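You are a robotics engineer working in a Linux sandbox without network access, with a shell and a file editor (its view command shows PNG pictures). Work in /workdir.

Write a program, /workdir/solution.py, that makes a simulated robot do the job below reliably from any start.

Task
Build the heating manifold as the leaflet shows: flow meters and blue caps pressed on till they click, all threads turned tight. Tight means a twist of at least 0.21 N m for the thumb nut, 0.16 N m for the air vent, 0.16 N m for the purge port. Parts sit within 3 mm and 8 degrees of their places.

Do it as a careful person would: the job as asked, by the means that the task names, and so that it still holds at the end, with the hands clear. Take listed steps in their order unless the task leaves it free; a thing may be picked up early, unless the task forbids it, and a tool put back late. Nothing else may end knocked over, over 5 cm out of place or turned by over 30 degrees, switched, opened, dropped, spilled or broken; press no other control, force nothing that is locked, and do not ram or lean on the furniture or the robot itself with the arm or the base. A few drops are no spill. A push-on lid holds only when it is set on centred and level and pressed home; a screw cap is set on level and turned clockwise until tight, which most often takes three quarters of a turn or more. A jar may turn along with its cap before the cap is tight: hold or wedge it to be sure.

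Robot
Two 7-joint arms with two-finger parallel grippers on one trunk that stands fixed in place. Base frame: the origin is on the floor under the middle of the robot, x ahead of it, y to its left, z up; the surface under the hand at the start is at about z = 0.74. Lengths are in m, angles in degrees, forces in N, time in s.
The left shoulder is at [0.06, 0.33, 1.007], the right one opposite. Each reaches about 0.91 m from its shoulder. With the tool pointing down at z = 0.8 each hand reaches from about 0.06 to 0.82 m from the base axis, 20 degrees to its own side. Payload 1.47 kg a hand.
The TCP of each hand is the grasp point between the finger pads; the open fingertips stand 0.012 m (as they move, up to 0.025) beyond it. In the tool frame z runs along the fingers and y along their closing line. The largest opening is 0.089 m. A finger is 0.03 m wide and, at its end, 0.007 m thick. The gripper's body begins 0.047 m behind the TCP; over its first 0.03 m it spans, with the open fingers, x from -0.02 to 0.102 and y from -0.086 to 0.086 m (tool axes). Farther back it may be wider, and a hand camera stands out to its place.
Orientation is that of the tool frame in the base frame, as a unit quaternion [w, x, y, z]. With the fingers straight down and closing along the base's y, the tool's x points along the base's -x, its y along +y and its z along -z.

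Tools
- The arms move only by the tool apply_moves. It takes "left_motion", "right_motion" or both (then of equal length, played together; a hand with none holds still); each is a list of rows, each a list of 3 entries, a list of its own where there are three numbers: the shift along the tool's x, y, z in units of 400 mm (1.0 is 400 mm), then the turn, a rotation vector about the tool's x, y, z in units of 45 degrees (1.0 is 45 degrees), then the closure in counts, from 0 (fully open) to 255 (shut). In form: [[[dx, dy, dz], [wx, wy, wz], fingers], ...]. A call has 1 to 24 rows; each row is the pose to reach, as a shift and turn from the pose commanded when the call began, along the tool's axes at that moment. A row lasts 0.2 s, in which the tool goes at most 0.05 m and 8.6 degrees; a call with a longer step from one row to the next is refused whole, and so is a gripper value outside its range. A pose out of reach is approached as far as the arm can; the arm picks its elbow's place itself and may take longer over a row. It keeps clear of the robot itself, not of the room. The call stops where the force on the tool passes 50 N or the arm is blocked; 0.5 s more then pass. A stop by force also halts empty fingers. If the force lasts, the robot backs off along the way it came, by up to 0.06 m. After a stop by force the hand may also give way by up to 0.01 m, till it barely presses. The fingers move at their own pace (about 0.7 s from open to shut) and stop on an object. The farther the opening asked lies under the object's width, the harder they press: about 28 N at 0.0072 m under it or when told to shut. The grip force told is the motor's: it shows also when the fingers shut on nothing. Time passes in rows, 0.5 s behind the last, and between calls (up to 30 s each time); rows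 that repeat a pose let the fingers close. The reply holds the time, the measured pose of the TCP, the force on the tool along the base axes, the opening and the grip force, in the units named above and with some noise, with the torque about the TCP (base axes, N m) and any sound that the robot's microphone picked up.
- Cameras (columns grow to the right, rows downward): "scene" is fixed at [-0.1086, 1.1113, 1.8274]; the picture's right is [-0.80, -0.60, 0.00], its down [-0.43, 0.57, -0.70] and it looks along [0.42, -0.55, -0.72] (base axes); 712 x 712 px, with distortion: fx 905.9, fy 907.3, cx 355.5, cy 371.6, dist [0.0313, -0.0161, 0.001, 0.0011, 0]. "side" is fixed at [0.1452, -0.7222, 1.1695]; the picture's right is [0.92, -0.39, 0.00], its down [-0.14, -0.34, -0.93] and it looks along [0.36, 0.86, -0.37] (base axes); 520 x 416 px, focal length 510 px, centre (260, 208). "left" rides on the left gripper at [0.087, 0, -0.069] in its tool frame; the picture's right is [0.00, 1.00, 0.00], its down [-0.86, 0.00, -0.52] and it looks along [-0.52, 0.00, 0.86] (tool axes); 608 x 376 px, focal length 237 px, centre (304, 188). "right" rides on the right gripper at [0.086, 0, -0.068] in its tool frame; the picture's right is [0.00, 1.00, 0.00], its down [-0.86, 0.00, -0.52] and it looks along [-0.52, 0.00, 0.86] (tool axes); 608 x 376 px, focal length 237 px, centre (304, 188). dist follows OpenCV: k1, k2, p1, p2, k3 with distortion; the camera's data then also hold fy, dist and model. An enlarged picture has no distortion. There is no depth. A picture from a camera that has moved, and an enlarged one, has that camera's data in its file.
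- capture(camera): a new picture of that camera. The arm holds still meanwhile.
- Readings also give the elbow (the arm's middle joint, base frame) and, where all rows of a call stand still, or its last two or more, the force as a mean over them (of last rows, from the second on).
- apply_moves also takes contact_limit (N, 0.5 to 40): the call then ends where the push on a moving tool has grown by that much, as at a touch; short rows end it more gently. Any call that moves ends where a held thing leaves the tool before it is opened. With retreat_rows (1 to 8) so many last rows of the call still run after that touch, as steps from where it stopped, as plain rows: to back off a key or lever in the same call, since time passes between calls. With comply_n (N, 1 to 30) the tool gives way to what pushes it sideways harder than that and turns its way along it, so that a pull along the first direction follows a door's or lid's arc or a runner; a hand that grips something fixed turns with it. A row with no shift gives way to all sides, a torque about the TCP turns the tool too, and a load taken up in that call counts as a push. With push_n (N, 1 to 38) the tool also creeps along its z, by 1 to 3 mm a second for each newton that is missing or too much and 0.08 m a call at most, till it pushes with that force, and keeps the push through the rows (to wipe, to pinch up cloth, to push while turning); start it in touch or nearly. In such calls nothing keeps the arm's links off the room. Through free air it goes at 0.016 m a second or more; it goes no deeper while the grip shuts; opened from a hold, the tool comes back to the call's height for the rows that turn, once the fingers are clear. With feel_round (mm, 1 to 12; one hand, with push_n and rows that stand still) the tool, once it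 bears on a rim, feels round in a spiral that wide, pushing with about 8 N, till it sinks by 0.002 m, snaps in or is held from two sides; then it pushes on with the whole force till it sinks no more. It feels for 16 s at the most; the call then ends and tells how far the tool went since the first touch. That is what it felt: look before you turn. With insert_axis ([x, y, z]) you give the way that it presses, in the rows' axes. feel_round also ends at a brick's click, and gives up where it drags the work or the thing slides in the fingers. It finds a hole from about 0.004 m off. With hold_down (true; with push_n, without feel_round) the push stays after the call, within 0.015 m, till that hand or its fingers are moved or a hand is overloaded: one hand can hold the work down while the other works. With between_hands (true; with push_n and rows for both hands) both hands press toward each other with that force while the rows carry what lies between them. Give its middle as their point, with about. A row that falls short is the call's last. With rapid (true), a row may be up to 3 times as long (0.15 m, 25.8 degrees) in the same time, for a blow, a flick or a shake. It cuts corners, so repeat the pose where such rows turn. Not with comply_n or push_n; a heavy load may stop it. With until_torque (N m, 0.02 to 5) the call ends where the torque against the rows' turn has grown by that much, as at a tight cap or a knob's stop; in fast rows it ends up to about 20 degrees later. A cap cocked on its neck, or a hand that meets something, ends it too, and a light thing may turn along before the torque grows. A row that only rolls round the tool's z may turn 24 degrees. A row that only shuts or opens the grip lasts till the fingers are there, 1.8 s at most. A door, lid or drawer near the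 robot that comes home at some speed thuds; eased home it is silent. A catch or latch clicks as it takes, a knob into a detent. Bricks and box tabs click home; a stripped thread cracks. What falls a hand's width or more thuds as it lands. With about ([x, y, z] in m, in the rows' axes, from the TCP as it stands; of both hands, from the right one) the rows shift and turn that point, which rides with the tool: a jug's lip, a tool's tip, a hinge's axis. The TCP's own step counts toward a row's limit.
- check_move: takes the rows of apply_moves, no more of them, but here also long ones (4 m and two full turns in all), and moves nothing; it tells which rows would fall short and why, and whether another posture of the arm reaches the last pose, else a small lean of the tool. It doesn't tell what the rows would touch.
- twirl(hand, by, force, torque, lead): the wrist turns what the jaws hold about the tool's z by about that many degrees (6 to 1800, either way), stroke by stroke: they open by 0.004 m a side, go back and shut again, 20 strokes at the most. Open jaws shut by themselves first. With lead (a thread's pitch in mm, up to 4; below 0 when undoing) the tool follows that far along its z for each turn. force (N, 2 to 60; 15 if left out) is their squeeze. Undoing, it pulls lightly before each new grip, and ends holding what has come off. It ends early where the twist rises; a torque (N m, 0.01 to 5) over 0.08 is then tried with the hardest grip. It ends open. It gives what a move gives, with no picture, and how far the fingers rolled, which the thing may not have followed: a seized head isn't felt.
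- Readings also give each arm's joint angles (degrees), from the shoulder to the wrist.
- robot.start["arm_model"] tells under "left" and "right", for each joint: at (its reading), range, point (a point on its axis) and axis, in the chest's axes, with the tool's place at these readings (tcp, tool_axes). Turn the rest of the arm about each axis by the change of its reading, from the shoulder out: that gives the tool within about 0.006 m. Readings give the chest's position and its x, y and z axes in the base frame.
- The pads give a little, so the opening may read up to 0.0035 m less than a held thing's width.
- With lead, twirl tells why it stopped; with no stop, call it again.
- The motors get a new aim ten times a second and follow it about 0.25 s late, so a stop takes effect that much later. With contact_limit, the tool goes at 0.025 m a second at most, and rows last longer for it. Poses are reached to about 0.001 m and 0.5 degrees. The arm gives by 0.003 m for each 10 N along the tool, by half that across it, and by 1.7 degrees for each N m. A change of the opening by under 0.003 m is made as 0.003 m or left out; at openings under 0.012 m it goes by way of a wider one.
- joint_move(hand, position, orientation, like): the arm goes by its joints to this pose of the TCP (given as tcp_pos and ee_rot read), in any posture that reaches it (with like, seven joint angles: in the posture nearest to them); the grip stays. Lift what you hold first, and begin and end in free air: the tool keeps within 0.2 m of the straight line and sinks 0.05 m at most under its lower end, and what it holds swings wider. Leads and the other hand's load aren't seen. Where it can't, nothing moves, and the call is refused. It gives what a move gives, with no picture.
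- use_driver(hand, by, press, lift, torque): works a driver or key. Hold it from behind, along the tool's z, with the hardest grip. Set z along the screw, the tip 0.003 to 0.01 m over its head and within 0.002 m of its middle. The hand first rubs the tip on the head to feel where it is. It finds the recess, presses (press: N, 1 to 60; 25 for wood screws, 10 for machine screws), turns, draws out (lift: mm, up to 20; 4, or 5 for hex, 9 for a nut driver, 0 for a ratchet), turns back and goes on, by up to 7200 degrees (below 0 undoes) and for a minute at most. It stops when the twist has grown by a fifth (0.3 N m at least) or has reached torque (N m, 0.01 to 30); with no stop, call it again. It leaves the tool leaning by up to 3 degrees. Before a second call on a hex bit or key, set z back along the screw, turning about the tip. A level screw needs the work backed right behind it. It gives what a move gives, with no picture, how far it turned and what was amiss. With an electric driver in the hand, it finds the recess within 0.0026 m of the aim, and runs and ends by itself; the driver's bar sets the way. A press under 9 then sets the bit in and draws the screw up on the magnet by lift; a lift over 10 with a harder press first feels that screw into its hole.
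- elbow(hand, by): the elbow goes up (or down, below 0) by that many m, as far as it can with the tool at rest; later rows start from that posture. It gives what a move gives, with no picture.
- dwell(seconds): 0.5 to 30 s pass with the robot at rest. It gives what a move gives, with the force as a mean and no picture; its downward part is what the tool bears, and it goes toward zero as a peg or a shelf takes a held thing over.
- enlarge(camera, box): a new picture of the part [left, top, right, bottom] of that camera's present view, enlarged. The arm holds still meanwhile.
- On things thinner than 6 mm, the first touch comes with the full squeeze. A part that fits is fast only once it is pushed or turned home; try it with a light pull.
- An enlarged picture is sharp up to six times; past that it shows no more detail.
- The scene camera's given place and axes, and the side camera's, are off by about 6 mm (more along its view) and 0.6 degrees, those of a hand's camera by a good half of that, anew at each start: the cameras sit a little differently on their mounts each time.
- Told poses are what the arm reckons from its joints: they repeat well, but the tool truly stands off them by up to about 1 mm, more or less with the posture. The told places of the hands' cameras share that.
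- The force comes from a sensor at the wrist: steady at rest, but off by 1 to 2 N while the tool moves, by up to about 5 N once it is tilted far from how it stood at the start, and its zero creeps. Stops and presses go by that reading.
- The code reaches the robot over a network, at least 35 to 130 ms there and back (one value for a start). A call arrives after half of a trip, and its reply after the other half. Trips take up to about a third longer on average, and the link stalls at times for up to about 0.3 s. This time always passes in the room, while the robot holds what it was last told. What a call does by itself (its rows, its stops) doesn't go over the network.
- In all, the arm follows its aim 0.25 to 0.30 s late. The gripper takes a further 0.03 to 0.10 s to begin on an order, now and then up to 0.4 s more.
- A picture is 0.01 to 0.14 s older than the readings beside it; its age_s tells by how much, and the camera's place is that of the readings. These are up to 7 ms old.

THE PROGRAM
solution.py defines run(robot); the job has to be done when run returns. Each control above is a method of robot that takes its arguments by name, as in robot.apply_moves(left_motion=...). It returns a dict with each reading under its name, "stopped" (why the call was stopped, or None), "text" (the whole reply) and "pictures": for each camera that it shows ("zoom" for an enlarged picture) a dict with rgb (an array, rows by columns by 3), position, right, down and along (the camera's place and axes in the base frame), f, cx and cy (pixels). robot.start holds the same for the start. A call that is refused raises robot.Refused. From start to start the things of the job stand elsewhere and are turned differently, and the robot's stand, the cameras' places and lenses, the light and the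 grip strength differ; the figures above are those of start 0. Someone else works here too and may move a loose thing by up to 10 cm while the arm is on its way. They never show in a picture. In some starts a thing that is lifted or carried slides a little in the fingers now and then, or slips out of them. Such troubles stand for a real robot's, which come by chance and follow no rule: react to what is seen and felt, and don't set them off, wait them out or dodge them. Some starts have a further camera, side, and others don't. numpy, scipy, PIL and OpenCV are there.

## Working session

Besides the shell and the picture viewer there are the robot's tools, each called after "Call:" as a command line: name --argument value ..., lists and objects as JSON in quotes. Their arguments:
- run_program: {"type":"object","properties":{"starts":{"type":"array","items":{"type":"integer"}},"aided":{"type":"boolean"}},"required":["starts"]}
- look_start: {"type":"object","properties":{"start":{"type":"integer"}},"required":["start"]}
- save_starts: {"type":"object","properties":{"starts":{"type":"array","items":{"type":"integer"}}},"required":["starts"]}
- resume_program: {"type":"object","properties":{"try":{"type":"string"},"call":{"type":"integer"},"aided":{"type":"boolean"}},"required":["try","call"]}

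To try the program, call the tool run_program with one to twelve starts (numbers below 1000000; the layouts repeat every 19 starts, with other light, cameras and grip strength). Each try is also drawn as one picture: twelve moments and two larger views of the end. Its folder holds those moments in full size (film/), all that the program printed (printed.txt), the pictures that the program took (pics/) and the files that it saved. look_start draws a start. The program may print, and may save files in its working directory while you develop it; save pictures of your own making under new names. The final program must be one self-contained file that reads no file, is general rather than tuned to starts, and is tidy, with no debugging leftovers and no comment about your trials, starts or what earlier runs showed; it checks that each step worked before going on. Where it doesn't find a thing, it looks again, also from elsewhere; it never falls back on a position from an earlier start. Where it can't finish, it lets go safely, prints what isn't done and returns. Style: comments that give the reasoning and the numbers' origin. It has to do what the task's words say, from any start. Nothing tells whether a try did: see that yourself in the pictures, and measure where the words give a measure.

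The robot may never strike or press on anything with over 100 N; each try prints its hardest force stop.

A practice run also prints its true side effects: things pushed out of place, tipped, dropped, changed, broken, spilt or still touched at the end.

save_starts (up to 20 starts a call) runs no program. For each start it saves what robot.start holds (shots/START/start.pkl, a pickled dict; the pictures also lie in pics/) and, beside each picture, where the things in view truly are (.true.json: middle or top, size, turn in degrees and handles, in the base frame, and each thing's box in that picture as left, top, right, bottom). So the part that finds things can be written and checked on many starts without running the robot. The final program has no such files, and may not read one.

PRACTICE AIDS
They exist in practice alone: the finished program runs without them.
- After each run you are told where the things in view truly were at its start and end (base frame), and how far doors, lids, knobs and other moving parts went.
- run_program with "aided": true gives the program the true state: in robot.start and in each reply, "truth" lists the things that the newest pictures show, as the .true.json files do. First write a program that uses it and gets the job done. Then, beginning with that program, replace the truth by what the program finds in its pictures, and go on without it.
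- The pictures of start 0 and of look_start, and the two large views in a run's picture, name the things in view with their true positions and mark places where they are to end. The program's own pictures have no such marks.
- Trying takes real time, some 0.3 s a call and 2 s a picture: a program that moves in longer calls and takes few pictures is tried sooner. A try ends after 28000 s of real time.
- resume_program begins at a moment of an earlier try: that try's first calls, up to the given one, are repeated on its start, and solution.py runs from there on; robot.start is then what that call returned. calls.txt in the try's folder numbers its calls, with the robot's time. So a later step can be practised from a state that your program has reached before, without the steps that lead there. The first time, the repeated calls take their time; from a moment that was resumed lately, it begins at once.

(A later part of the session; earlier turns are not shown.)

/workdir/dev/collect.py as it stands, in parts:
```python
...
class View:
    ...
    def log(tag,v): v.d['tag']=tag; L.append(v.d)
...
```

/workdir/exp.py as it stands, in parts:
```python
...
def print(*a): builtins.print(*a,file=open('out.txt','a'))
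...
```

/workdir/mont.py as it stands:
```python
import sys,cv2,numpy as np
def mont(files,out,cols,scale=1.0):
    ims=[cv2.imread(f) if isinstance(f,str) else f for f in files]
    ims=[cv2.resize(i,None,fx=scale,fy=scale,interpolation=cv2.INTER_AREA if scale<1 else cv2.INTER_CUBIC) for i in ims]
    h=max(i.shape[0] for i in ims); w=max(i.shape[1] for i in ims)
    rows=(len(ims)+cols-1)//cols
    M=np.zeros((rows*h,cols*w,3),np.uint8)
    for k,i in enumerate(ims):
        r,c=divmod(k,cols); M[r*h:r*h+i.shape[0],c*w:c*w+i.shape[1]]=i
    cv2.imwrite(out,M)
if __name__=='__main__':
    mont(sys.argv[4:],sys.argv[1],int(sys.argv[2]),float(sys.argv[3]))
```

```bash
cd /workdir && cat src/d_hand.py src/e_plan.py
```

```text
# --------------------------------------------------------------------- hands

FULL_OPENING = 88.9


def skin(xs, ys, zs, spacing):
    """Points on a box's faces."""
    axes = [np.linspace(low, high, int(np.ceil((high - low) / spacing)) + 1) for low, high in (xs, ys, zs)]
    points = np.stack(np.meshgrid(*axes), -1).reshape(-1, 3)
    return points[((points == points.min(0)) | (points == points.max(0))).any(1)]


FINGER_SKIN = np.vstack([solid.corners for solid in FINGER.solids[:3]] + [
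    skin((-11, 11), (0, 7), (-4, 0), 4), skin((-15.4, 15.4), (0, 7), (-40, -4), 4), skin((-7.4, 7.4), (7, 14), (-37, -12), 4),
    skin((-18, 18), (0, 24), (-52, -37), 6), skin((-18, 18), (0, 38), (-60, -52), 8), skin((-18, 18), (0, 48), (-85, -60), 10)])
# The gripper's body, a box on its back, the camera with its bracket, and the wrist: all 6 mm oversize.
PALM_SKIN = np.vstack([skin((-32, 32), (-58, 58), (-75, -41), 12), skin((-44, 44), (-58, 58), (-160, -75), 15),
                       skin((-63, -44), (-30, 30), (-124, -72), 12), skin((80, 116), (-22, 22), (-104, -57), 9),
                       skin((44, 100), (-12, 12), (-150, -85), 12), skin((-55, 55), (-55, 55), (-320, -160), 28)])


@cache
def hand_skin(opening):
    """Points on the hand's surface, in the tool frame."""
    return np.vstack([carry(finger.pose, FINGER_SKIN) for finger in fingers(np.eye(4), opening)] + [PALM_SKIN])


class Hand:
    """One arm with its gripper and camera."""

    def __init__(self, robot, side):
        self.robot, self.side, self.reply = robot, side, robot.start
        self.sign = 1 if side == 'left' else -1
        self.shoulder = np.array([60, 330 * self.sign, 1007]) - TABLE
        self.asked = self.opening           # the opening that the rows ask for
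        self.heard = []
        self.table_tint = None
        told = robot.start['pictures'][side]
        axes = Rotation.from_matrix(np.transpose([told['right'], told['down'], told['along']]))
        self.mount = inv(self.pose) @ pose(np.array(told['position']) * 1000 - TABLE, axes.as_matrix())

    def read(self, name):
        return np.array(self.reply[f'{self.side}_{name}'])

    @property
    def pose(self):
        w, x, y, z = self.read('ee_rot')
        return pose(self.read('tcp_pos') * 1000 - TABLE, Rotation.from_quat([x, y, z, w]).as_matrix())

    @property
    def at(self):
        return self.pose[:3, 3]

    @property
    def opening(self):
        return float(self.read('opening')) * 1000

    def call(self, control, **arguments):
        self.reply = getattr(self.robot, control)(**arguments)
        if self.reply.get('heard'):
            self.heard.append(str(self.reply['heard']))
        return self.reply.get('stopped')

    def view(self, box=None):
        """A new picture of the hand's camera, or of a part of what it sees."""
        if box is None:
            return View(self.robot.capture(camera=self.side)['pictures'][self.side], self)
        reply = self.robot.enlarge(camera=self.side, box=[int(edge) for edge in box])
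        return View(reply['pictures']['zoom'], self)

    def posture(self, tools):
        """How the arm stands at these poses with its elbow up: the shoulder's distance from the
        wrist (649 at most) and the angles of the last three joints.

        From the arm's model: upper arm 298, forearm 351 at 12.7 degrees to its own roll axis,
        then 76 across to the last axis and 247 along it to the TCP.
        """
        def unit(vectors):
            return vectors / (norm(vectors, axis=-1, keepdims=True) + 1e-9)

        along = tools[..., :3, 2]
        flange = tools[..., :3, 3] - 247 * along - self.shoulder
        across = unit(flange * (1, 1, 0))
        for _ in range(4):
            wrist = flange - 76 * across
            stretch, outward = norm(wrist, axis=-1, keepdims=True), unit(wrist * (1, 1, 0))
            slope = (np.arcsin(wrist[..., 2:] / stretch) - np.radians(12.7)
                     - np.arccos(np.clip((351 ** 2 + stretch ** 2 - 298 ** 2) / (702 * stretch), -1, 1)))
            forearm = outward * np.cos(slope) + UP * np.sin(slope)
            across = unit(forearm - along * np.vecdot(forearm, along)[..., None])
        roll = np.arccos(np.clip(np.vecdot(unit(np.cross(forearm, along)), np.cross(UP, outward)), -1, 1))
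        bend = np.arccos(np.clip(np.vecdot(forearm, along), -1, 1))
        wind = np.arctan2(np.vecdot(across, tools[..., :3, 1]), np.vecdot(across, tools[..., :3, 0]))
        return stretch[..., 0], *np.degrees([roll, bend, wind])

    def strain(self, tools):
        """How awkward these poses are: about 1 is noticeable, infinite is out of reach."""
        stretch, roll, bend, wind = self.posture(tools)
        lean = np.degrees(np.arccos(np.clip(-tools[..., 2, 2], -1, 1)))
        cost = sum(np.maximum(excess, 0) ** 2 for excess in (
            (stretch - 590) / 30, (190 - stretch) / 40, (roll - 60) / 30, (22 - bend) / 8, abs(wind) / 110, lean / 50))
        return np.where((stretch < 644) & (abs(wind) < 155) & (lean < 62), cost, np.inf)

    def path(self, start, goal):
        """Poses from start to goal in steps that a row may take (40 of 50 mm, 8 of 8.6 degrees).

        The hand turns the way round on which its last joint does not run out.
        """
        (lean0, yaw0), (lean1, yaw1) = lean_and_yaw(start), lean_and_yaw(goal)
        way, by = goal[:3, 3] - start[:3, 3], wrap(yaw1 - yaw0)
        about = wrap(heading(goal[:3, 3] - self.shoulder) - heading(start[:3, 3] - self.shoulder))
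        if abs(by) > 10 or abs(about) > 10:
            wound = self.posture(start)[3]
            joint = self.sign * self.read('joint angles')[6]
            by += 360 * round((self.posture(goal)[3] - joint - wrap(wound - joint) + about - by) / 360)
        count = int(max(norm(way) / 40, np.hypot(by, norm(lean1 - lean0)) / 7.8)) + 1
        return [shift(*(start[:3, 3] + way * part)) @ turn(*(lean0 + (lean1 - lean0) * part))
                @ tool_pose((0, 0, 0), yaw0 + by * part) for part in np.arange(1, count + 1) / count]

    def rows(self, start, poses):
        closure = 255 * (1 - self.asked / FULL_OPENING)
        steps = [inv(start) @ goal for goal in poses]
        return {f'{self.side}_motion': [[(step[:3, 3] / 400).tolist(), (rotation_vector(step) / 45).tolist(),
                                         float(np.clip(closure, 0, 255))] for step in steps]}

    def follow(self, poses, **options):
        """Runs through the poses and settles; returns why it stopped early, if it did.

        Rows count from the commanded pose, but are worked out from the measured one,
        so that each call also takes out the error that the last one left.
        """
        start, poses = self.pose, list(poses) + [poses[-1]]
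        while poses:
            now, poses = poses[:20], poses[20:]
            stopped = self.call('apply_moves', **self.rows(start, now), **options)
            if stopped:
                return stopped
            start = now[-1]
        return None

    def move(self, goal, **options):
        return self.follow(self.path(self.pose, goal), **options)

    def grip(self, opening):
        self.asked = float(np.clip(opening, 0, FULL_OPENING))
        self.follow([self.pose])


# ------------------------------------------------------------------ planning

class Ground:
    """The heights of everything on the table, in cells of 2 mm, widened by several margins."""

    MARGINS = ((14, 0), (8, 0.4), (4, 1.5), (2, 5))     # each with the cost of having no more room than that
    CORNER, SHAPE = np.array([-200, -1000]), (750, 1150)

    def __init__(self, things):
        heights = np.zeros(self.SHAPE, np.float32)
        for thing in things:
            points = thing.from_above(1.9)[0]
            np.maximum.at(heights, self.cells(points), points[:, 2])
        self.heights = {margin: cv2.dilate(heights, cv2.getStructuringElement(cv2.MORPH_ELLIPSE, (margin + 1,) * 2))
                        for margin, _ in self.MARGINS}

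    def cells(self, points):
        return tuple(((points[:, :2] - self.CORNER) / 2).astype(int).clip(0, np.subtract(self.SHAPE, 1)).T)

    def over(self, points, margin=14):
        """How far the points could sink before one is beside or on something."""
        return (points[:, 2] - self.heights[margin][self.cells(points)]).min()

    def squeeze(self, tool, opening):
        """The cost of coming straight down to a pose; infinite if the hand would touch something."""
        points = carry(tool, hand_skin(round(opening)))
        if self.over(points, 2) < 0.5:
            return np.inf
        return next(cost for margin, cost in self.MARGINS if self.over(points, margin) >= 0.5)


class Hold(NamedTuple):
    """Where a kind is held."""
    width: float
    tips: float             # upright: the fingertips' height in the thing's frame
    station: float          # lying, or long: the place along it


# Bars are held at their balance point, between two outlets.  Stemmed parts that lie are held so
# far from the stem that the fingers stay clear of the block in which they are then stood.
HOLDS = {SUPPLY: Hold(32.4, 3, 5), RETURN: Hold(32.4, 3, 5), STRAP: Hold(20, 1.5, 0), NUT: Hold(29.4, 4.5, 9),
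         RING: Hold(25.4, 1.5, 6), CAP: Hold(30, 8, 16), INSERT: Hold(18.8, 13.5, 20), METER: Hold(15, 21.5, 41),
         VENT: Hold(30, 30, 40), PURGE: Hold(26, 34, 38)}
STEMS = {METER: 12, INSERT: 12, VENT: 10, PURGE: 10}        # their lengths


def pinch(point, orientation, width, lowest):
    """The tool pose with the pads' lowest part over a point, and the fingers down to this height."""
    tilt = np.arcsin(orientation[2, 0])
    tool = orientation @ shift(11 * np.sin(2 * tilt), 0, 5 - fingertip(width))
    depth = carry(tool, hand_skin(round(width))[:len(FINGER_SKIN)])[:, 2].min()
    return shift(point[0], point[1], lowest - depth) @ tool


def grasps(thing):
    """The ways to hold a thing as it rests: for each style, the width, a cost and tool poses.

    The poses of one style hold the thing alike, but for a turn about its axis.
    """
    kind, hold, foot = thing.kind, HOLDS[thing.kind], thing.corners[:, 2].min()
    styles = {}
    if abs(thing.axis[2]) > 0.7:
        point = carry(thing.pose, (0, hold.station, hold.tips) if kind.long else (0, 0, hold.tips))
        lowest = point[2] if thing.axis[2] > 0 else foot + 1.5
        for tilt in (0, 15, 25, 35, 45, -15, -30, -45):
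            tool = pinch((0, 0), tool_pose((0, 0, 0), 0, tilt), hold.width, lowest)
            if kind.long:
                for flip in (90, 270):
                    yaw = heading(thing.pose[:3, 1]) + flip + 90
                    styles[tilt, flip] = hold.width, 0, [shift(*point[:2]) @ turn(z=yaw) @ tool]
            else:
                styles[tilt, 'up' if thing.axis[2] > 0 else 'down'] = hold.width, 0, shift(*point[:2]) @ SPINS @ tool
        return styles
    length = kind.high[2]
    for flip, tilt in product((0, 180), (0, 20, 35, 45, 55, -20, -35, -45, -55)):
        yaw = heading(thing.axis) + flip
        for along, cost in ((0, 0), (-12, 1), (12, 1)) if kind in STEMS else ((0, 0),):
            point = carry(thing.pose, (0, 0, hold.station + along))
            tool = pinch(point, tool_pose((0, 0, 0), yaw, tilt), hold.width, max(foot + 1.2, point[2] - 12))
            styles[tilt, flip, along] = hold.width, cost + max(abs(tilt) - 45, 0) / 10, [tool]
        if abs(tilt) < 50:      # end to end, for where there is no room beside it
            tool = pinch(thing.middle, tool_pose((0, 0, 0), yaw + 90, tilt), length, foot + 1.2)
            styles[tilt, flip, 'ends'] = length, 2, [tool]
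    return styles


SPINS = np.array([turn(z=angle) for angle in range(0, 360, 15)])


def spins(kind):
    """The turns about its axis that leave a thing as good as it was."""
    return SPINS[:1] if kind in (SUPPLY, RETURN) else SPINS[::12] if kind.long else SPINS


class Reach(NamedTuple):
    cost: float
    tool: np.ndarray
    opening: float


class Move(NamedTuple):
    """One hand takes a thing and puts it at a stop: a pose, on a host or (None) on the table."""
    cost: float
    hand: Hand
    take: Reach
    give: Reach
    width: float
    host: Thing
    stop: np.ndarray


class Planner:
    """Finds the cheapest few moves that bring one thing somewhere.

    On the way a part can be stood in a wooden block, which gets a lying one upright, or be put
    down on the table, which turns it, brings it nearer or hands it to the other arm.
    """

    EACH_MOVE = 4       # worth about as much as a pose at the very end of the reach

    def __init__(self, thing, hands, things, spots):
        self.thing, self.kind, self.hands = thing, thing.kind, hands
        others = [other for other in things if other is not thing]
        self.ground, self.takes, self.gives, self.routes = Ground(others), {}, {}, {}
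        self.holes, self.spots = [], spots
        for block, y in product([other for other in others if other.kind is BLOCK and self.kind in STEMS], BLOCK_HOLES):
            seat = block.pose @ shift(0, y, BLOCK_TOP - STEMS[self.kind])
            if self.ground.over(seat[None, :3, 3] + UP * 20) > 0 and norm(seat[:2, 3] - thing.middle[:2]) > 10:
                self.holes.append((block, seat))

    def reach(self, hand, tools, width):
        """The best of these poses for a hand that opens a little wider than width, or None."""
        tools, best = np.array(tools), Reach(np.inf, None, 0)
        strains = hand.strain(tools)
        for index in np.argsort(strains):
            for spare, cost in ((14, 0), (7, 1)):
                if strains[index] + cost < best.cost:
                    cost += strains[index] + self.ground.squeeze(tools[index], width + spare)
                    best = min(best, Reach(cost, tools[index], width + spare), key=lambda reach: reach.cost)
        return best if np.isfinite(best.cost) else None

    def move(self, at, host, stop, straight=False):
        """The cheapest move from a pose to a stop, or None; straight is with the fingers along its axis."""
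        if at.tobytes() not in self.takes:
            self.takes[at.tobytes()] = [
                (hand, style, width, cost, take) for style, (width, cost, tools) in grasps(Thing(self.kind, at)).items()
                for hand in self.hands if (take := self.reach(hand, tools, width))]
        moves = []
        for hand, style, width, cost, take in self.takes[at.tobytes()]:
            grip = inv(at) @ take.tool
            if straight and grip[2, 2] > -0.98:
                continue
            key = hand, style, stop.tobytes()
            if key not in self.gives:
                turns = spins(self.kind) if host or abs(stop[2, 2]) > 0.7 else self.rolls(at, stop)
                self.gives[key] = self.reach(hand, stop @ turns @ grip, width)
            if give := self.gives[key]:
                moves.append(Move(cost + take.cost + give.cost + self.EACH_MOVE, hand, take, give, width, host, stop))
        return min(moves, key=lambda move: move.cost, default=None)

    @staticmethod
    def rolls(at, stop):
        """A lying part is put down on the side that it lay on; one that stood may land on any."""
        return SPINS[::6] if abs(at[2, 2]) > 0.7 else [turn(z=heading(stop[2, :2]) - heading(at[2, :2]))]

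    def stops(self, rest):
        """Free places on the table for the thing to rest in this way."""
        yaws = range(0, 360, 45) if rest == 'lying' or self.kind.long else [0]
        points = Thing(self.kind, self.kind.rests[rest]).from_above(4)[0] * (1.3, 1.3, 0)
        places = [shift(*spot) @ turn(z=yaw) for spot in self.spots for yaw in yaws]
        free = [place for place in places if self.ground.over(carry(place, points)) >= 0]
        return [(None, place @ self.kind.rests[rest]) for place in free[:120]]

    @cached_property
    def upright_stops(self):
        return self.holes + (self.stops('upright') if self.kind not in (METER, VENT, PURGE) else [])

    @cached_property
    def lying_stops(self):
        return self.stops('lying') if 'lying' in self.kind.rests else []

    def route(self, at, host, seat, count):
        """The cheapest way to a seat in exactly count moves: its cost and its first move."""
        if (at.tobytes(), count) not in self.routes:
            options = [(np.inf, None)]
            if count == 1:
                options += [(move.cost, move) for move in [self.move(at, host, seat, straight=True)] if move]
            for stop in self.upright_stops if count == 2 else self.lying_stops if count == 3 else []:
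                if move := self.move(at, *stop):
                    detour = (norm(stop[1][:2, 3] - at[:2, 3]) + norm(stop[1][:2, 3] - seat[:2, 3])) / 500
                    wobbly = 2 * (self.kind is INSERT and not stop[0])      # it stands on a thin stem
                    options.append((move.cost + detour + wobbly + self.route(stop[1], host, seat, count - 1)[0], move))
            self.routes[at.tobytes(), count] = min(options, key=lambda option: option[0])
        return self.routes[at.tobytes(), count]

    def toward(self, host, seat):
        """The cost and the first move of the best way to a seat; the move is None if there is no way."""
        best = np.inf, None
        for count in (1, 2, 3):
            if best[0] > count * (self.EACH_MOVE + 2):
                best = min(best, self.route(self.thing.pose, host, seat, count), key=lambda option: option[0])
        return best

    def aside(self):
        """A move that just gets the thing away from where it is, or None."""
        for stops in (self.upright_stops, self.lying_stops):
            moves = [move for stop in stops if norm(stop[1][:2, 3] - self.thing.middle[:2]) > 80
                     and (move := self.move(self.thing.pose, *stop))]
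            if moves:
                return min(moves, key=lambda move: move.cost)
        return None
```

```bash
cd /workdir; cat t23.py; cat off.py; cat dev/collect.py; cat build.py; cat ed.py; ls dev
```

```text
from off import *
from multiprocessing import Pool
cv2.setNumThreads(1)
R=pickle.load(open('found.pkl','rb'))
class PH(Hand):
    def __init__(s,side): s.side=side; s.sign=1 if side=='left' else -1; s.shoulder=np.array([60,330*s.sign,267.])
def one(k):
    K=[Thing(NAME[n],p) for n,p in R[k][0]]; H=[PH('left'),PH('right')]; P=[t for t in K if t.kind is PLATE][0]; out=[]; t0=time.time()
    hull=ConvexHull([t.middle[:2] for t in K if t.kind is not LEAFLET]).equations
    spots=grid(np.arange(200,800,50),np.arange(-500,900,50)); spots=spots[(spots@hull[:,:2].T+hull[:,2]).max(1)<0]
    spots=sorted(spots,key=lambda s:norm(s-(420,150)))
    done=[]
    S=shift(-42.3,0,32); B=shift(42.3,0,32)
    steps=[(SUPPLY,S),(RETURN,B)]+[(STRAP,shift(0,y,48)@turn(z=90)) for y in(122.7,-122.7)]+[(NUT,shift(0,y,58)) for y in(122.7,-122.7)]
    for kd,bar,z in((METER,S,18),(RING,S,38),(INSERT,B,18),(CAP,B,30)): steps+=[(kd,bar@shift(0,y,z)) for y in PORTS[:3]]
    steps+=[(PURGE,B@shift(0,-78,20)),(VENT,S@shift(0,-78,20))]
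    n=0
    for kd,seat in steps:
        t=min([t for t in K if t.kind is kd and t not in done],key=lambda t:norm(t.middle[:2]-(300,330))); seat=P.pose@seat; s=''
        for it in range(5):
            c,m=Planner(t,H,K,spots).toward(P,seat)
            if m is None: s+=' NONE'; break
            n+=1; tl=lambda T:round(np.degrees(np.arcsin(T[2,0])))
            s+=' %s%s(%d/%d w%d %.1f+%.1f)'%(m.hand.side[0],'P' if m.host is P else 'B' if m.host else 'T',tl(m.take.tool),tl(m.give.tool),m.width,m.take.cost,m.give.cost)
            t.pose=m.stop
            if m.host is P: break
            if m.take.cost>3 or m.give.cost>3: s+='!'
        if it>(kd in(METER,VENT,PURGE)) or m is None or '!' in s or m.take.cost>3 or m.give.cost>3: out.append(kd.name.split()[-1]+s)
        t.pose=seat; done.append(t)
    print(k,n,'%.0fs'%(time.time()-t0),' | '.join(out),flush=True)
if __name__=='__main__': Pool(2).map(one,list(map(int,sys.argv[1:])) or range(19),1)
# offline helpers
import pickle,glob,json,os,time,sys
os.system('python3 build.py lib')
from lib import *
from mont import mont
np.set_printoptions(precision=2,suppress=True,linewidth=200)
class FH:
    def __init__(s,side,mount): s.side=side; s.mount=mount; s.table_tint=None
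def survey(k,cal=True):
    L=pickle.load(open(glob.glob('runs/01[89]_start%d'%k)[0]+'/log.pkl','rb')); H={}; V=[]
    for l in L:
        h=H.setdefault(l['side'],FH(l['side'],l['mount'])); h.pose=l['tool']; h.opening=l['opening']; v=View(l,h); v.tag=l['tag']; v.rgb=l['rgb']; V.append(v)
    if cal:
        C=pickle.load(open('cal.pkl','rb'))
        for s in H: H[s].mount=C[k,s]
    return H,V
NAME={k.name:k for k in KINDS}
def true_thing(t):
    k=NAME[t['name']]; c=np.array(t['centre'])*1000-TABLE; y=t['yaw']
    if k is PLATE: return Thing(k,shift(c[0],c[1],0)@turn(z=y+90))
    if k in(SUPPLY,RETURN): return Thing(k,shift(*c)@turn(z=y)@shift(10,7.5 if k is SUPPLY else -7.5,-6)@turn(z=90))
    if t['tilt']>45: return Thing(k,shift(c[0],c[1],0)@turn(z=y)@k.rests['lying'])
    return Thing(k,shift(*c)@turn(z=y)@shift(*-k.middle))
def truth(k):
    T={}
    for f in glob.glob('shots/%d/pics/*.true.json'%(k%19)):
        for t in json.load(open(f))['things']: T[(t['name'],tuple(t['centre']))]=t
    return [true_thing(t) for t in T.values()]
def overlay(v,things,others=None,s=1,col=(0,255,0),im=None):
    if im is None: im=cv2.resize(np.ascontiguousarray(v.rgb[:,:,::-1]),None,fx=s,fy=s,interpolation=cv2.INTER_CUBIC)
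    for u in (v.project(np.reshape(v.outline(things,v.fingers if others is None else others)[0],(-1,3)))[0]+.5)*s-.5: cv2.circle(im,(int(u[0]*16),int(u[1]*16)),8,col,-1,cv2.LINE_AA,4)
    return im
def settint(H,V):
    for h in H.values():
        h.table_tint=table_tint([v.image for v in V if v.hand is h and v.tag=='survey'])

import pickle
class View:
    def __init__(s,p,h): s.d=dict(rgb=p['rgb'],f=p['f'],cx=p['cx'],cy=p['cy'],tool=h.pose,opening=h.opening,side=h.side,mount=h.mount,joints=h.read('joint angles'),truth=h.reply.get('truth'))
def run(robot):
    L=[]; H=[Hand(robot,s) for s in('left','right')]
    def log(tag,v): v.d['tag']=tag; L.append(v.d)
    for h in H: log('start',View(robot.start['pictures'][h.side],h))
    def go(h,T):
        s=h.move(T); e=norm(h.at-T[:3,3])
        if s or e>5: print(h.side,T[:3,3],round(e,1),s and s[:200],h.read('joint angles'))
    go(H[1],tool_pose((300,-280,300),180,15))
    for h,P in ((H[0],[(300,250),(550,250),(550,560),(300,560)]),(H[1],[(300,-280),(550,-280),(550,-20),(300,-20)])):
        for k,(x,y) in enumerate(P):
            go(h,tool_pose((x,y,300),180,31 if x>400 else 15)); log('full',h.view()); log('survey',h.view([76,0,532,282]))
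            o=(60,30,45,10)[k]; h.grip(o); w=(130,100,115,90)[k]; log('finger',h.view([304-w,180,304+w,180+w*1.237])); h.grip(89)
    pickle.dump(L,open('log.pkl','wb'))
import sys,glob
s=''.join(open(f).read() for f in sorted(glob.glob('src/*.py')))
open('lib.py','w').write(s)
for f in sys.argv[1:]:
    if f!='lib': s+=open('dev/%s.py'%f).read()
if 'lib' not in sys.argv: open('solution.py','w').write(s)
def sub(f,a,b):
    f='src/'+f if not f.startswith(('src/','dev/','./')) else f
    s=open(f).read(); assert s.count(a)==1,(f,s.count(a),a); open(f,'w').write(s.replace(a,b))
def cut(f,a,b,new):
    "replace from a up to (not including) b"
    f='src/'+f if not f.startswith(('src/','dev/','./')) else f
    s=open(f).read(); assert s.count(a)==1,(f,s.count(a),a); i=s.index(a); j=len(s) if b is None else s.index(b,i+1); open(f,'w').write(s[:i]+new+s[j:])
collect.py
```

View /workdir/start0/pics/000_scene.png

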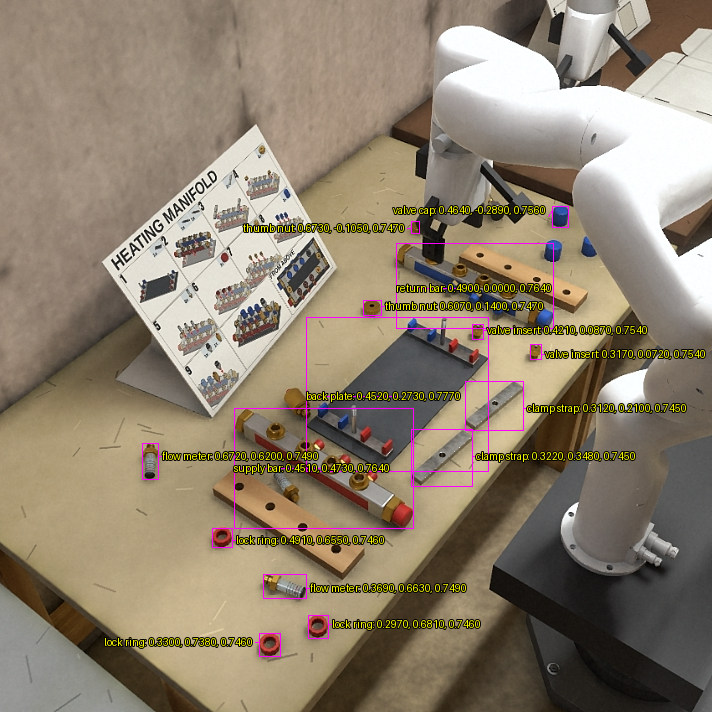

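```bash
cd /workdir && cat exp.py | head -150; cat t17.py; cat t12.py; ls runs v | head -120
```

```text
import numpy as np, cv2, pickle
from scipy.spatial.transform import Rotation as Rot
np.set_printoptions(precision=4,suppress=True,linewidth=200)
def q2R(q): return Rot.from_quat([q[1],q[2],q[3],q[0]]).as_matrix()
def Rz(d): return Rot.from_euler('z',d,degrees=True).as_matrix()
def Ry(d): return Rot.from_euler('y',d,degrees=True).as_matrix()
DOWN=np.diag([-1.,1,-1]); UP=np.array([0,0,1.])
def tip(o): return (12+np.sqrt(55**2-(o*500-8.98)**2)-42.04)/1000
LOG=[]
import builtins
def print(*a): builtins.print(*a,file=open('out.txt','a'))
class Arm:
    def __init__(s,robot,side='left'):
        s.r=robot; s.side=side; s.last=robot.start
        if side+'_tcp_pos' not in s.last: s.last=robot.dwell(seconds=0.5)
        s.g=255 if s.last[side+'_grasp_force']>5 else 255*(1-s.last[side+'_opening']/0.0889)
        s.g=float(np.clip(s.g,0,255))
    p=property(lambda s:np.array(s.last[s.side+'_tcp_pos']))
    R=property(lambda s:q2R(s.last[s.side+'_ee_rot']))
    def yaw(s):
        y=np.degrees(np.arctan2(-s.R[0,1],s.R[1,1])); sg=1 if s.side=='left' else -1
        az=np.degrees(np.arctan2(s.p[1]-sg*.33,s.p[0]-.06)); ref=az+sg*(s.last[s.side+'_joint angles'][6]+175)
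        return ref+(y-ref+180)%360-180
    def show(s,tag):
        r=s.last; h=s.side
        print(f"{tag}: t{r['time']} p{np.round(s.p*1000,1)} yaw{s.yaw():.1f} F{r[h+'_contact_force']} T{r[h+'_torque']} o{r[h+'_opening']} g{r[h+'_grasp_force']} stop={(r['stopped'] or '')[-200:][:70]}",
              {k:v for k,v in r.items() if not k.startswith(('left_','right_','chest','left j','right j','stopped in','arm_model')) and k not in('text','pictures','truth','time','stopped')})
    def call(s,name,**kw):
        s.last=getattr(s.r,name)(**kw); return s.last
    def rows(s,rows,**kw): return s.call('apply_moves',**{s.side+'_motion':rows},**kw)
    def go(s,p=None,yaw=None,tilt=None,step=0.04,hold=1,**kw):
        p0,R0,y0=s.p,s.R,s.yaw(); p=p0 if p is None else np.array(p,float); yaw=y0 if yaw is None else yaw
        S0=Rz(-y0)@R0; S1=S0 if tilt is None else Ry(tilt)@DOWN; rv=Rot.from_matrix(S1@S0.T).as_rotvec()
        n=max(1,int(np.ceil(max(np.linalg.norm(p-p0)/step,np.hypot(yaw-y0,np.degrees(np.linalg.norm(rv)))/8))))
        P=[(p0+(p-p0)*k/n,Rz(y0+(yaw-y0)*k/n)@Rot.from_rotvec(rv*k/n).as_matrix()@S0) for k in range(1,n+1)]; P+=[P[-1]]*hold
        while P:
            c,P=P[:20],P[20:]
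            r=s.rows([[(R0.T@(a-p0)/.4).tolist(),(Rot.from_matrix(R0.T@B).as_rotvec(degrees=True)/45).tolist(),s.g] for a,B in c],**kw)
            if r['stopped']: break
            p0,R0=c[-1]
        return r
    def to(s,p,yaw=None,tilt=None):
        s.go(p,yaw,tilt); s.go(p,yaw,tilt)
    def grip(s,o):
        s.g=255*(1-o/0.0889); return s.still(2)
    def still(s,n=2,**kw): return s.rows([[[0,0,0],[0,0,0],s.g]]*n,**kw)
    def up(s,z): return s.go([*s.p[:2],z])
    def snap(s,tag,box=None,cam=None):
        cam=cam or s.side
        p=s.r.capture(camera=cam)['pictures'][cam] if box is None else s.r.enlarge(camera=cam,box=box)['pictures']['zoom']
        LOG.append(dict(tag=tag,pic=p,read={k:v for k,v in s.last.items() if k not in('pictures','text')}))
def dump(): pickle.dump(LOG,open('log.pkl','wb'))
HB=[224,150,384,300]
def PL(x,y,z): return np.array([.45195,.27295,.74])+Rz(-0.65)@np.array([x,y,z])/1000
def pick(A,xy,yaw,ztip,w,spare=0.016,safe=0.9):
    A.up(safe); A.go([*xy,safe],yaw,0); A.grip(w+spare); z=ztip+tip(w)
    A.to([*xy,z+0.04],yaw,0); A.go([*xy,z],yaw,0,contact_limit=10); A.show('down'); A.grip(0); A.show('shut'); A.up(safe); A.still(3); A.show('lifted')
def tr(A,name):
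    print('   ',[(t['centre'],t['yaw'],t['tilt']) for t in A.last.get('truth',[]) if t['name']==name])
def Rt(yaw,tilt): return Rz(yaw)@Ry(tilt)@DOWN
def tiltpick(A,G,yaw,w,low=0.001):
    """G: point on the axis; yaw: heading of the top end. returns the tcp offset from G in tool axes"""
    R=Rt(yaw,45); corner=R@[-0.0154,0,tip(w)]
    p=np.array([G[0],G[1],.74+low])-corner
    A.up(.9); A.go([*p[:2],.9],yaw,45); A.grip(w+.016); A.to(p+[0,0,.04],yaw,45); A.snap('pre'); A.go(p,yaw,45,contact_limit=8); A.show('down'); A.grip(0); A.show('shut'); off=A.R.T@(A.p-G)
    A.up(.88); A.show('lifted'); A.snap('held',[204,130,404,376]); return off
def stand(A,H,yaw,off,hg,t=-45):
    """H: hole's mouth; hg: height of G over the part's bottom"""
    p=np.array(H)+[0,0,hg]+Rt(yaw,t)@off
    A.go([*p[:2],.9],yaw,t); A.to(p+[0,0,.004],yaw,t); A.show('over'); A.snap('over',[204,130,404,376])
    A.go(p-[0,0,.016],yaw,t,contact_limit=4); A.show('touch'); print('   depth',p[2]-A.p[2])
    if p[2]-A.p[2]<.006:
        A.still(4,push_n=8,feel_round=4,insert_axis=(A.R.T@-UP).tolist()); A.show('feel'); print('   depth',p[2]-A.p[2])
    A.grip(A.last[A.side+'_opening']+.014); A.up(.9); A.snap('stood')
def put(A,T,under,w,fs=(),name='',yaw=179.35,deep=.03):
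    z=T[2]+under+tip(w)
    A.go([*T[:2],.92],yaw); A.to([*T[:2],z+.003],yaw,0); A.show('over'); A.snap('over',HB)
    A.go([*T[:2],z-deep],contact_limit=4); A.show('touch'); print('depth',z-A.p[2]); tr(A,name)
    for f in fs:
        A.still(6,push_n=f); A.show('push%d'%f); tr(A,name)
    A.snap('pushed',HB)

def F(A): return np.array(A.last['left_mean force'])
def nudge(A,d,**kw): return A.rows([[(A.R.T@np.array(d)/400).tolist(),[0,0,0],A.g]]*3,**kw)
def near(A,name,q): return [(t['centre'],t['tilt']) for t in A.last.get('truth',[]) if t['name']==name and np.hypot(*(np.array(t['centre'][:2])-q))<.02]
def press(A,q,ztop,name,o=0.0,fmax=40,n=26):
    A.up(.9); A.grip(o); z=ztop+tip(o); A.to([*q,z+.005],179.35,0); A.still(3); F0=F(A); A.show('over')
    A.go([*q,z-.01],contact_limit=3); A.still(3)
    for k in range(n):
        f=F(A)-F0
        if f[2]>fmax: break
        nudge(A,[f[0]*.3,f[1]*.3,-1.5]); print(k,np.round(A.p*1000,1),'top',round((A.p[2]-tip(o)-.74)*1000,1),np.round(F(A)-F0,1),A.last.get('heard'),near(A,name,q))
    A.snap('pressed',HB); A.up(.9); print(near(A,name,q))
from off import *
from multiprocessing import Pool
cv2.setNumThreads(1)
def one(k):
    H,V=survey(k); settint(H,V); S=[v for v in V if v.tag=='survey']; T=truth(k); t0=time.time(); REJ.clear()
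    O=find_table(S); K=[]
    find([PLATE,LEAFLET,SUPPLY,RETURN,BLOCK],S+V[:2],K,O); find(KINDS,S,K,O)
    miss=[kd.name for kd in KINDS if sum(t.kind is kd for t in K)<kd.count]
    err=max(min([norm(o.middle-t.middle) for t in K if o.kind is t.kind]+[99]) for o in T)
    L=[t for t in K+REJ if t.kind is LEAFLET]; w=min([t for t in K if t.kind is not LEAFLET],key=lambda t:t.dbg[0]); r=max([t for t in REJ],key=lambda t:t.dbg[0],default=w)
    print(k,len(K),O.ravel(),miss,'err %.1f'%err,'worst',w.kind.name,np.array(w.dbg),'rej',r.kind.name,r.middle.round(),np.array(r.dbg),'leaf',L and (L[0].middle.round(),np.array(L[0].dbg)),'%.0fs'%(time.time()-t0),flush=True)
    return [(t.kind.name,t.pose) for t in K],O
if __name__=='__main__':
    R=Pool(2).map(one,range(19),1); pickle.dump(R,open('found.pkl','wb'))
from off import *
for k in map(int,sys.argv[1:]):
    H,V=survey(k); settint(H,V); S=[v for v in V if v.tag=='survey']; T=truth(k); t0=time.time(); REJ.clear()
    O=find_table(S); K=[]; t1=time.time()
    find([PLATE,LEAFLET,SUPPLY,RETURN,BLOCK],S+V[:2],K,O); t2=time.time(); find(KINDS,S,K,O)
    print(k,len(K),O.min(0),O.max(0),'%.1f %.1f %.1f'%(t1-t0,t2-t1,time.time()-t2))
    for t in K+[None]+REJ:
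        if t is None: print('rej'); continue
        e=[norm(o.middle-t.middle) for o in T if o.kind is t.kind]
        print('  ',t.kind.name,t.middle.round(),np.array(t.dbg),round(min(e),1) if e else '')
    ims=[overlay(v,K) for v in S]
    cv2.imwrite('v/s.png',np.vstack([np.hstack(ims[i:i+3]+[ims[0]*0]*(3-len(ims[i:i+3]))) for i in (0,3,6)]))
runs:
002_start0
003_start0
004_start0
005_start0
006_start0
007_start0
008_start0
009_start0
010_start0
011_start0
012_start0
013_start0
014_start0
015_start0
016_start12
016_start7
017_start7
018_start0
018_start1
018_start2
018_start3
018_start4
018_start5
018_start6
018_start7
018_start8
018_start9
019_start10
019_start11
019_start12
019_start13
019_start14
019_start15
019_start16
019_start17
019_start18

v:
a.png
b.png
c.png
s.png
s12.png
s3.png
```

```bash
cd /workdir && python3 - <<'E'
import pickle,glob
L=pickle.load(open('runs/018_start0/log.pkl','rb'))
for l in L[:6]: print(l['tag'],l['rgb'].shape,l['f'],l['cx'],l['cy'],l['joints'])
for d in ('runs/015_start0','runs/013_start0','runs/010_start0'):
    for f in glob.glob(d+'/log.pkl'):
        L=pickle.load(open(f,'rb'))
        for l in L[:3]: print(l['tag'],l['pic']['rgb'].shape,l['pic']['f'],list(l['read'].keys()))
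E
ls runs/015_start0 runs/015_start0/film; head -20 runs/015_start0/calls.txt; grep -h -i -E "twist|fingers rolled|heard" runs/0*/out.txt | cut -c1-420 | head -12; df -h /workdir | tail -1; du -sh runs
```

```text
start (376, 608, 3) 237.3 304.0 188.0 [  35.9  -26.4  -16.2  125.4   -7.3   80.3 -157.5]
start (376, 608, 3) 237.3 304.0 188.0 [  83.6  -25.9  -48.4  114.3  -19.2   83.9 -139.6]
full (376, 608, 3) 237.3 304.0 188.0 [ -7.4 -64.4  19.  152.1  16.6  75.8   1.3]
survey (376, 608, 3) 316.4 304.0 250.7 [ -7.4 -64.4  19.  152.1  16.6  75.8   1.3]
finger (376, 608, 3) 555.0 304.0 19.6 [ -7.4 -64.3  19.  152.1  16.5  75.8   1.3]
full (376, 608, 3) 237.3 304.0 188.0 [-22.9 -19.5  31.4 133.7  10.   32.9   2.9]
s (376, 608, 3) 594.9 ['stopped', 'time', 'left_tcp_pos', 'left_ee_rot', 'left_contact_force', 'left_mean force', 'left_torque', 'left_opening', 'left_grasp_force', 'left_joint angles', 'left_elbow', 'right_tcp_pos', 'right_ee_rot', 'right_contact_force', 'right_mean force', 'right_torque', 'right_opening', 'right_grasp_force', 'right_joint angles', 'right_elbow', "left joints allow a turn about the tool's z of", 'chest position', 'chest axes', 'truth']
s (376, 608, 3) 594.9 ['stopped', 'time', 'left_tcp_pos', 'left_ee_rot', 'left_contact_force', 'left_mean force', 'left_torque', 'left_opening', 'left_grasp_force', 'left_joint angles', 'left_elbow', 'right_tcp_pos', 'right_ee_rot', 'right_contact_force', 'right_mean force', 'right_torque', 'right_opening', 'right_grasp_force', 'right_joint angles', 'right_elbow', "left joints allow a turn about the tool's z of", 'chest position', 'chest axes', 'truth']
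s (376, 608, 3) 594.9 ['stopped', 'time', 'left_tcp_pos', 'left_ee_rot', 'left_contact_force', 'left_mean force', 'left_torque', 'left_opening', 'left_grasp_force', 'left_joint angles', 'left_elbow', 'right_tcp_pos', 'right_ee_rot', 'right_contact_force', 'right_mean force', 'right_torque', 'right_opening', 'right_grasp_force', 'right_joint angles', 'right_elbow', "left joints allow a turn about the tool's z of", 'chest position', 'chest axes', 'truth']
s (376, 608, 3) 594.9 ['stopped', 'time', 'left_tcp_pos', 'left_ee_rot', 'left_contact_force', 'left_mean force', 'left_torque', 'left_opening', 'left_grasp_force', 'left_joint angles', 'left_elbow', 'right_tcp_pos', 'right_ee_rot', 'right_contact_force', 'right_mean force', 'right_torque', 'right_opening', 'right_grasp_force', 'right_joint angles', 'right_elbow', "left joints allow a turn about the tool's z of", 'chest position', 'chest axes', 'truth']
pre (376, 608, 3) 237.3 ['stopped', 'time', 'left_tcp_pos', 'left_ee_rot', 'left_contact_force', 'left_torque', 'left_opening', 'left_grasp_force', 'left_joint angles', 'left_elbow', 'right_tcp_pos', 'right_ee_rot', 'right_contact_force', 'right_torque', 'right_opening', 'right_grasp_force', 'right_joint angles', 'right_elbow', "left joints allow a turn about the tool's z of", 'chest position', 'chest axes', 'truth']
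held (376, 608, 3) 362.7 ['stopped', 'time', 'left_tcp_pos', 'left_ee_rot', 'left_contact_force', 'left_torque', 'left_opening', 'left_grasp_force', 'left_joint angles', 'left_elbow', 'right_tcp_pos', 'right_ee_rot', 'right_contact_force', 'right_torque', 'right_opening', 'right_grasp_force', 'right_joint angles', 'right_elbow', "left joints allow a turn about the tool's z of", 'chest position', 'chest axes', 'truth']
over (376, 608, 3) 362.7 ['stopped', 'time', 'left_tcp_pos', 'left_ee_rot', 'left_contact_force', 'left_torque', 'left_opening', 'left_grasp_force', 'left_joint angles', 'left_elbow', 'right_tcp_pos', 'right_ee_rot', 'right_contact_force', 'right_torque', 'right_opening', 'right_grasp_force', 'right_joint angles', 'right_elbow', "left joints allow a turn about the tool's z of", 'chest position', 'chest axes', 'truth']
runs/015_start0:
calls.txt
film
film.png
log.pkl
out.txt
pics
printed.txt
solution.py

runs/015_start0/film:
00_641s.png
01_641s.png
02_641s.png
03_677s.png
04_677s.png
05_677s.png
06_677s.png
07_677s.png
08_677s.png
09_703s.png
10_703s.png
11_703s.png
1 1.9 s apply_moves
2 6.5 s apply_moves
3 8.0 s apply_moves
4 9.4 s apply_moves
5 10.6 s apply_moves
6 11.7 s apply_moves
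7 14.1 s apply_moves
8 15.3 s apply_moves
9 16.7 s apply_moves
10 18.0 s apply_moves
11 18.1 s capture
12 21.3 s apply_moves
13 22.6 s apply_moves
14 23.6 s apply_moves
15 23.7 s capture
16 25.8 s apply_moves
17 27.0 s apply_moves
18 28.2 s apply_moves
19 29.7 s apply_moves
20 30.7 s apply_moves
push20: t338.9 p[412.  353.7 837.3] yaw179.7 F[-6.9, 1.5, 19.5] T[0.1, 0.31, 0.01] o0.0148 g28.1 stop= {'heard': 'snap'}
twirl: t486.2 p[405.6 193.4 848.7] yaw-0.0 F[0.0, -0.4, -0.6] T[0.08, 0.01, 0.0] o0.0452 g0.1 stop= {'fingers rolled': 180.0, 'strokes': 2}
twirl: t503.1 p[411.4 195.4 848.6] yaw-0.0 F[0.3, -0.4, -0.5] T[0.09, 0.05, 0.0] o0.0448 g0.0 stop= {'fingers rolled': 180.0, 'strokes': 2}
twirl: t520.3 p[406.2 195.8 848.8] yaw0.1 F[0.1, -0.7, -0.5] T[0.12, 0.02, 0.01] o0.0448 g0.0 stop= {'fingers rolled': 180.0, 'strokes': 2}
twirl: t537.2 p[411.4 195.5 848.6] yaw-0.2 F[0.0, -0.7, -0.8] T[0.12, 0.0, 0.01] o0.0448 g0.1 stop= {'fingers rolled': 180.0, 'strokes': 2}
twirl: t554.1 p[405.7 195.6 848.3] yaw-0.1 F[0.1, -0.4, -0.8] T[0.09, 0.02, 0.01] o0.0448 g0.1 stop= {'fingers rolled': 180.0, 'strokes': 2}
twirl: t571.3 p[412.  195.3 848.1] yaw-0.0 F[0.1, -0.3, -0.6] T[0.07, 0.02, 0.01] o0.0448 g0.0 stop= {'fingers rolled': 180.0, 'strokes': 2}
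twirl: t588.6 p[407.1 196.3 848.5] yaw0.2 F[0.1, -0.6, -0.7] T[0.1, 0.01, 0.01] o0.0448 g0.0 stop= {'fingers rolled': 180.0, 'strokes': 2}
twirl: t605.8 p[410.4 195.4 848.7] yaw0.1 F[0.2, -0.6, -0.8] T[0.11, 0.04, 0.01] o0.0448 g0.1 stop= {'fingers rolled': 180.0, 'strokes': 2}
twirl: t626.0 p[409.9 195.1 848.9] yaw170.1 F[0.3, -0.7, -0.6] T[0.12, 0.05, 0.01] o0.0448 g0.0 stop=the twist at the wrist rose to the torque asked for {'fingers rolled': 1.0, 'strokes': 2}
fingers rolled: 1.0
stopped: the twist at the wrist rose to the torque asked for
/dev/vda        252G  2.5G   79G   4% /
821M	runs
```

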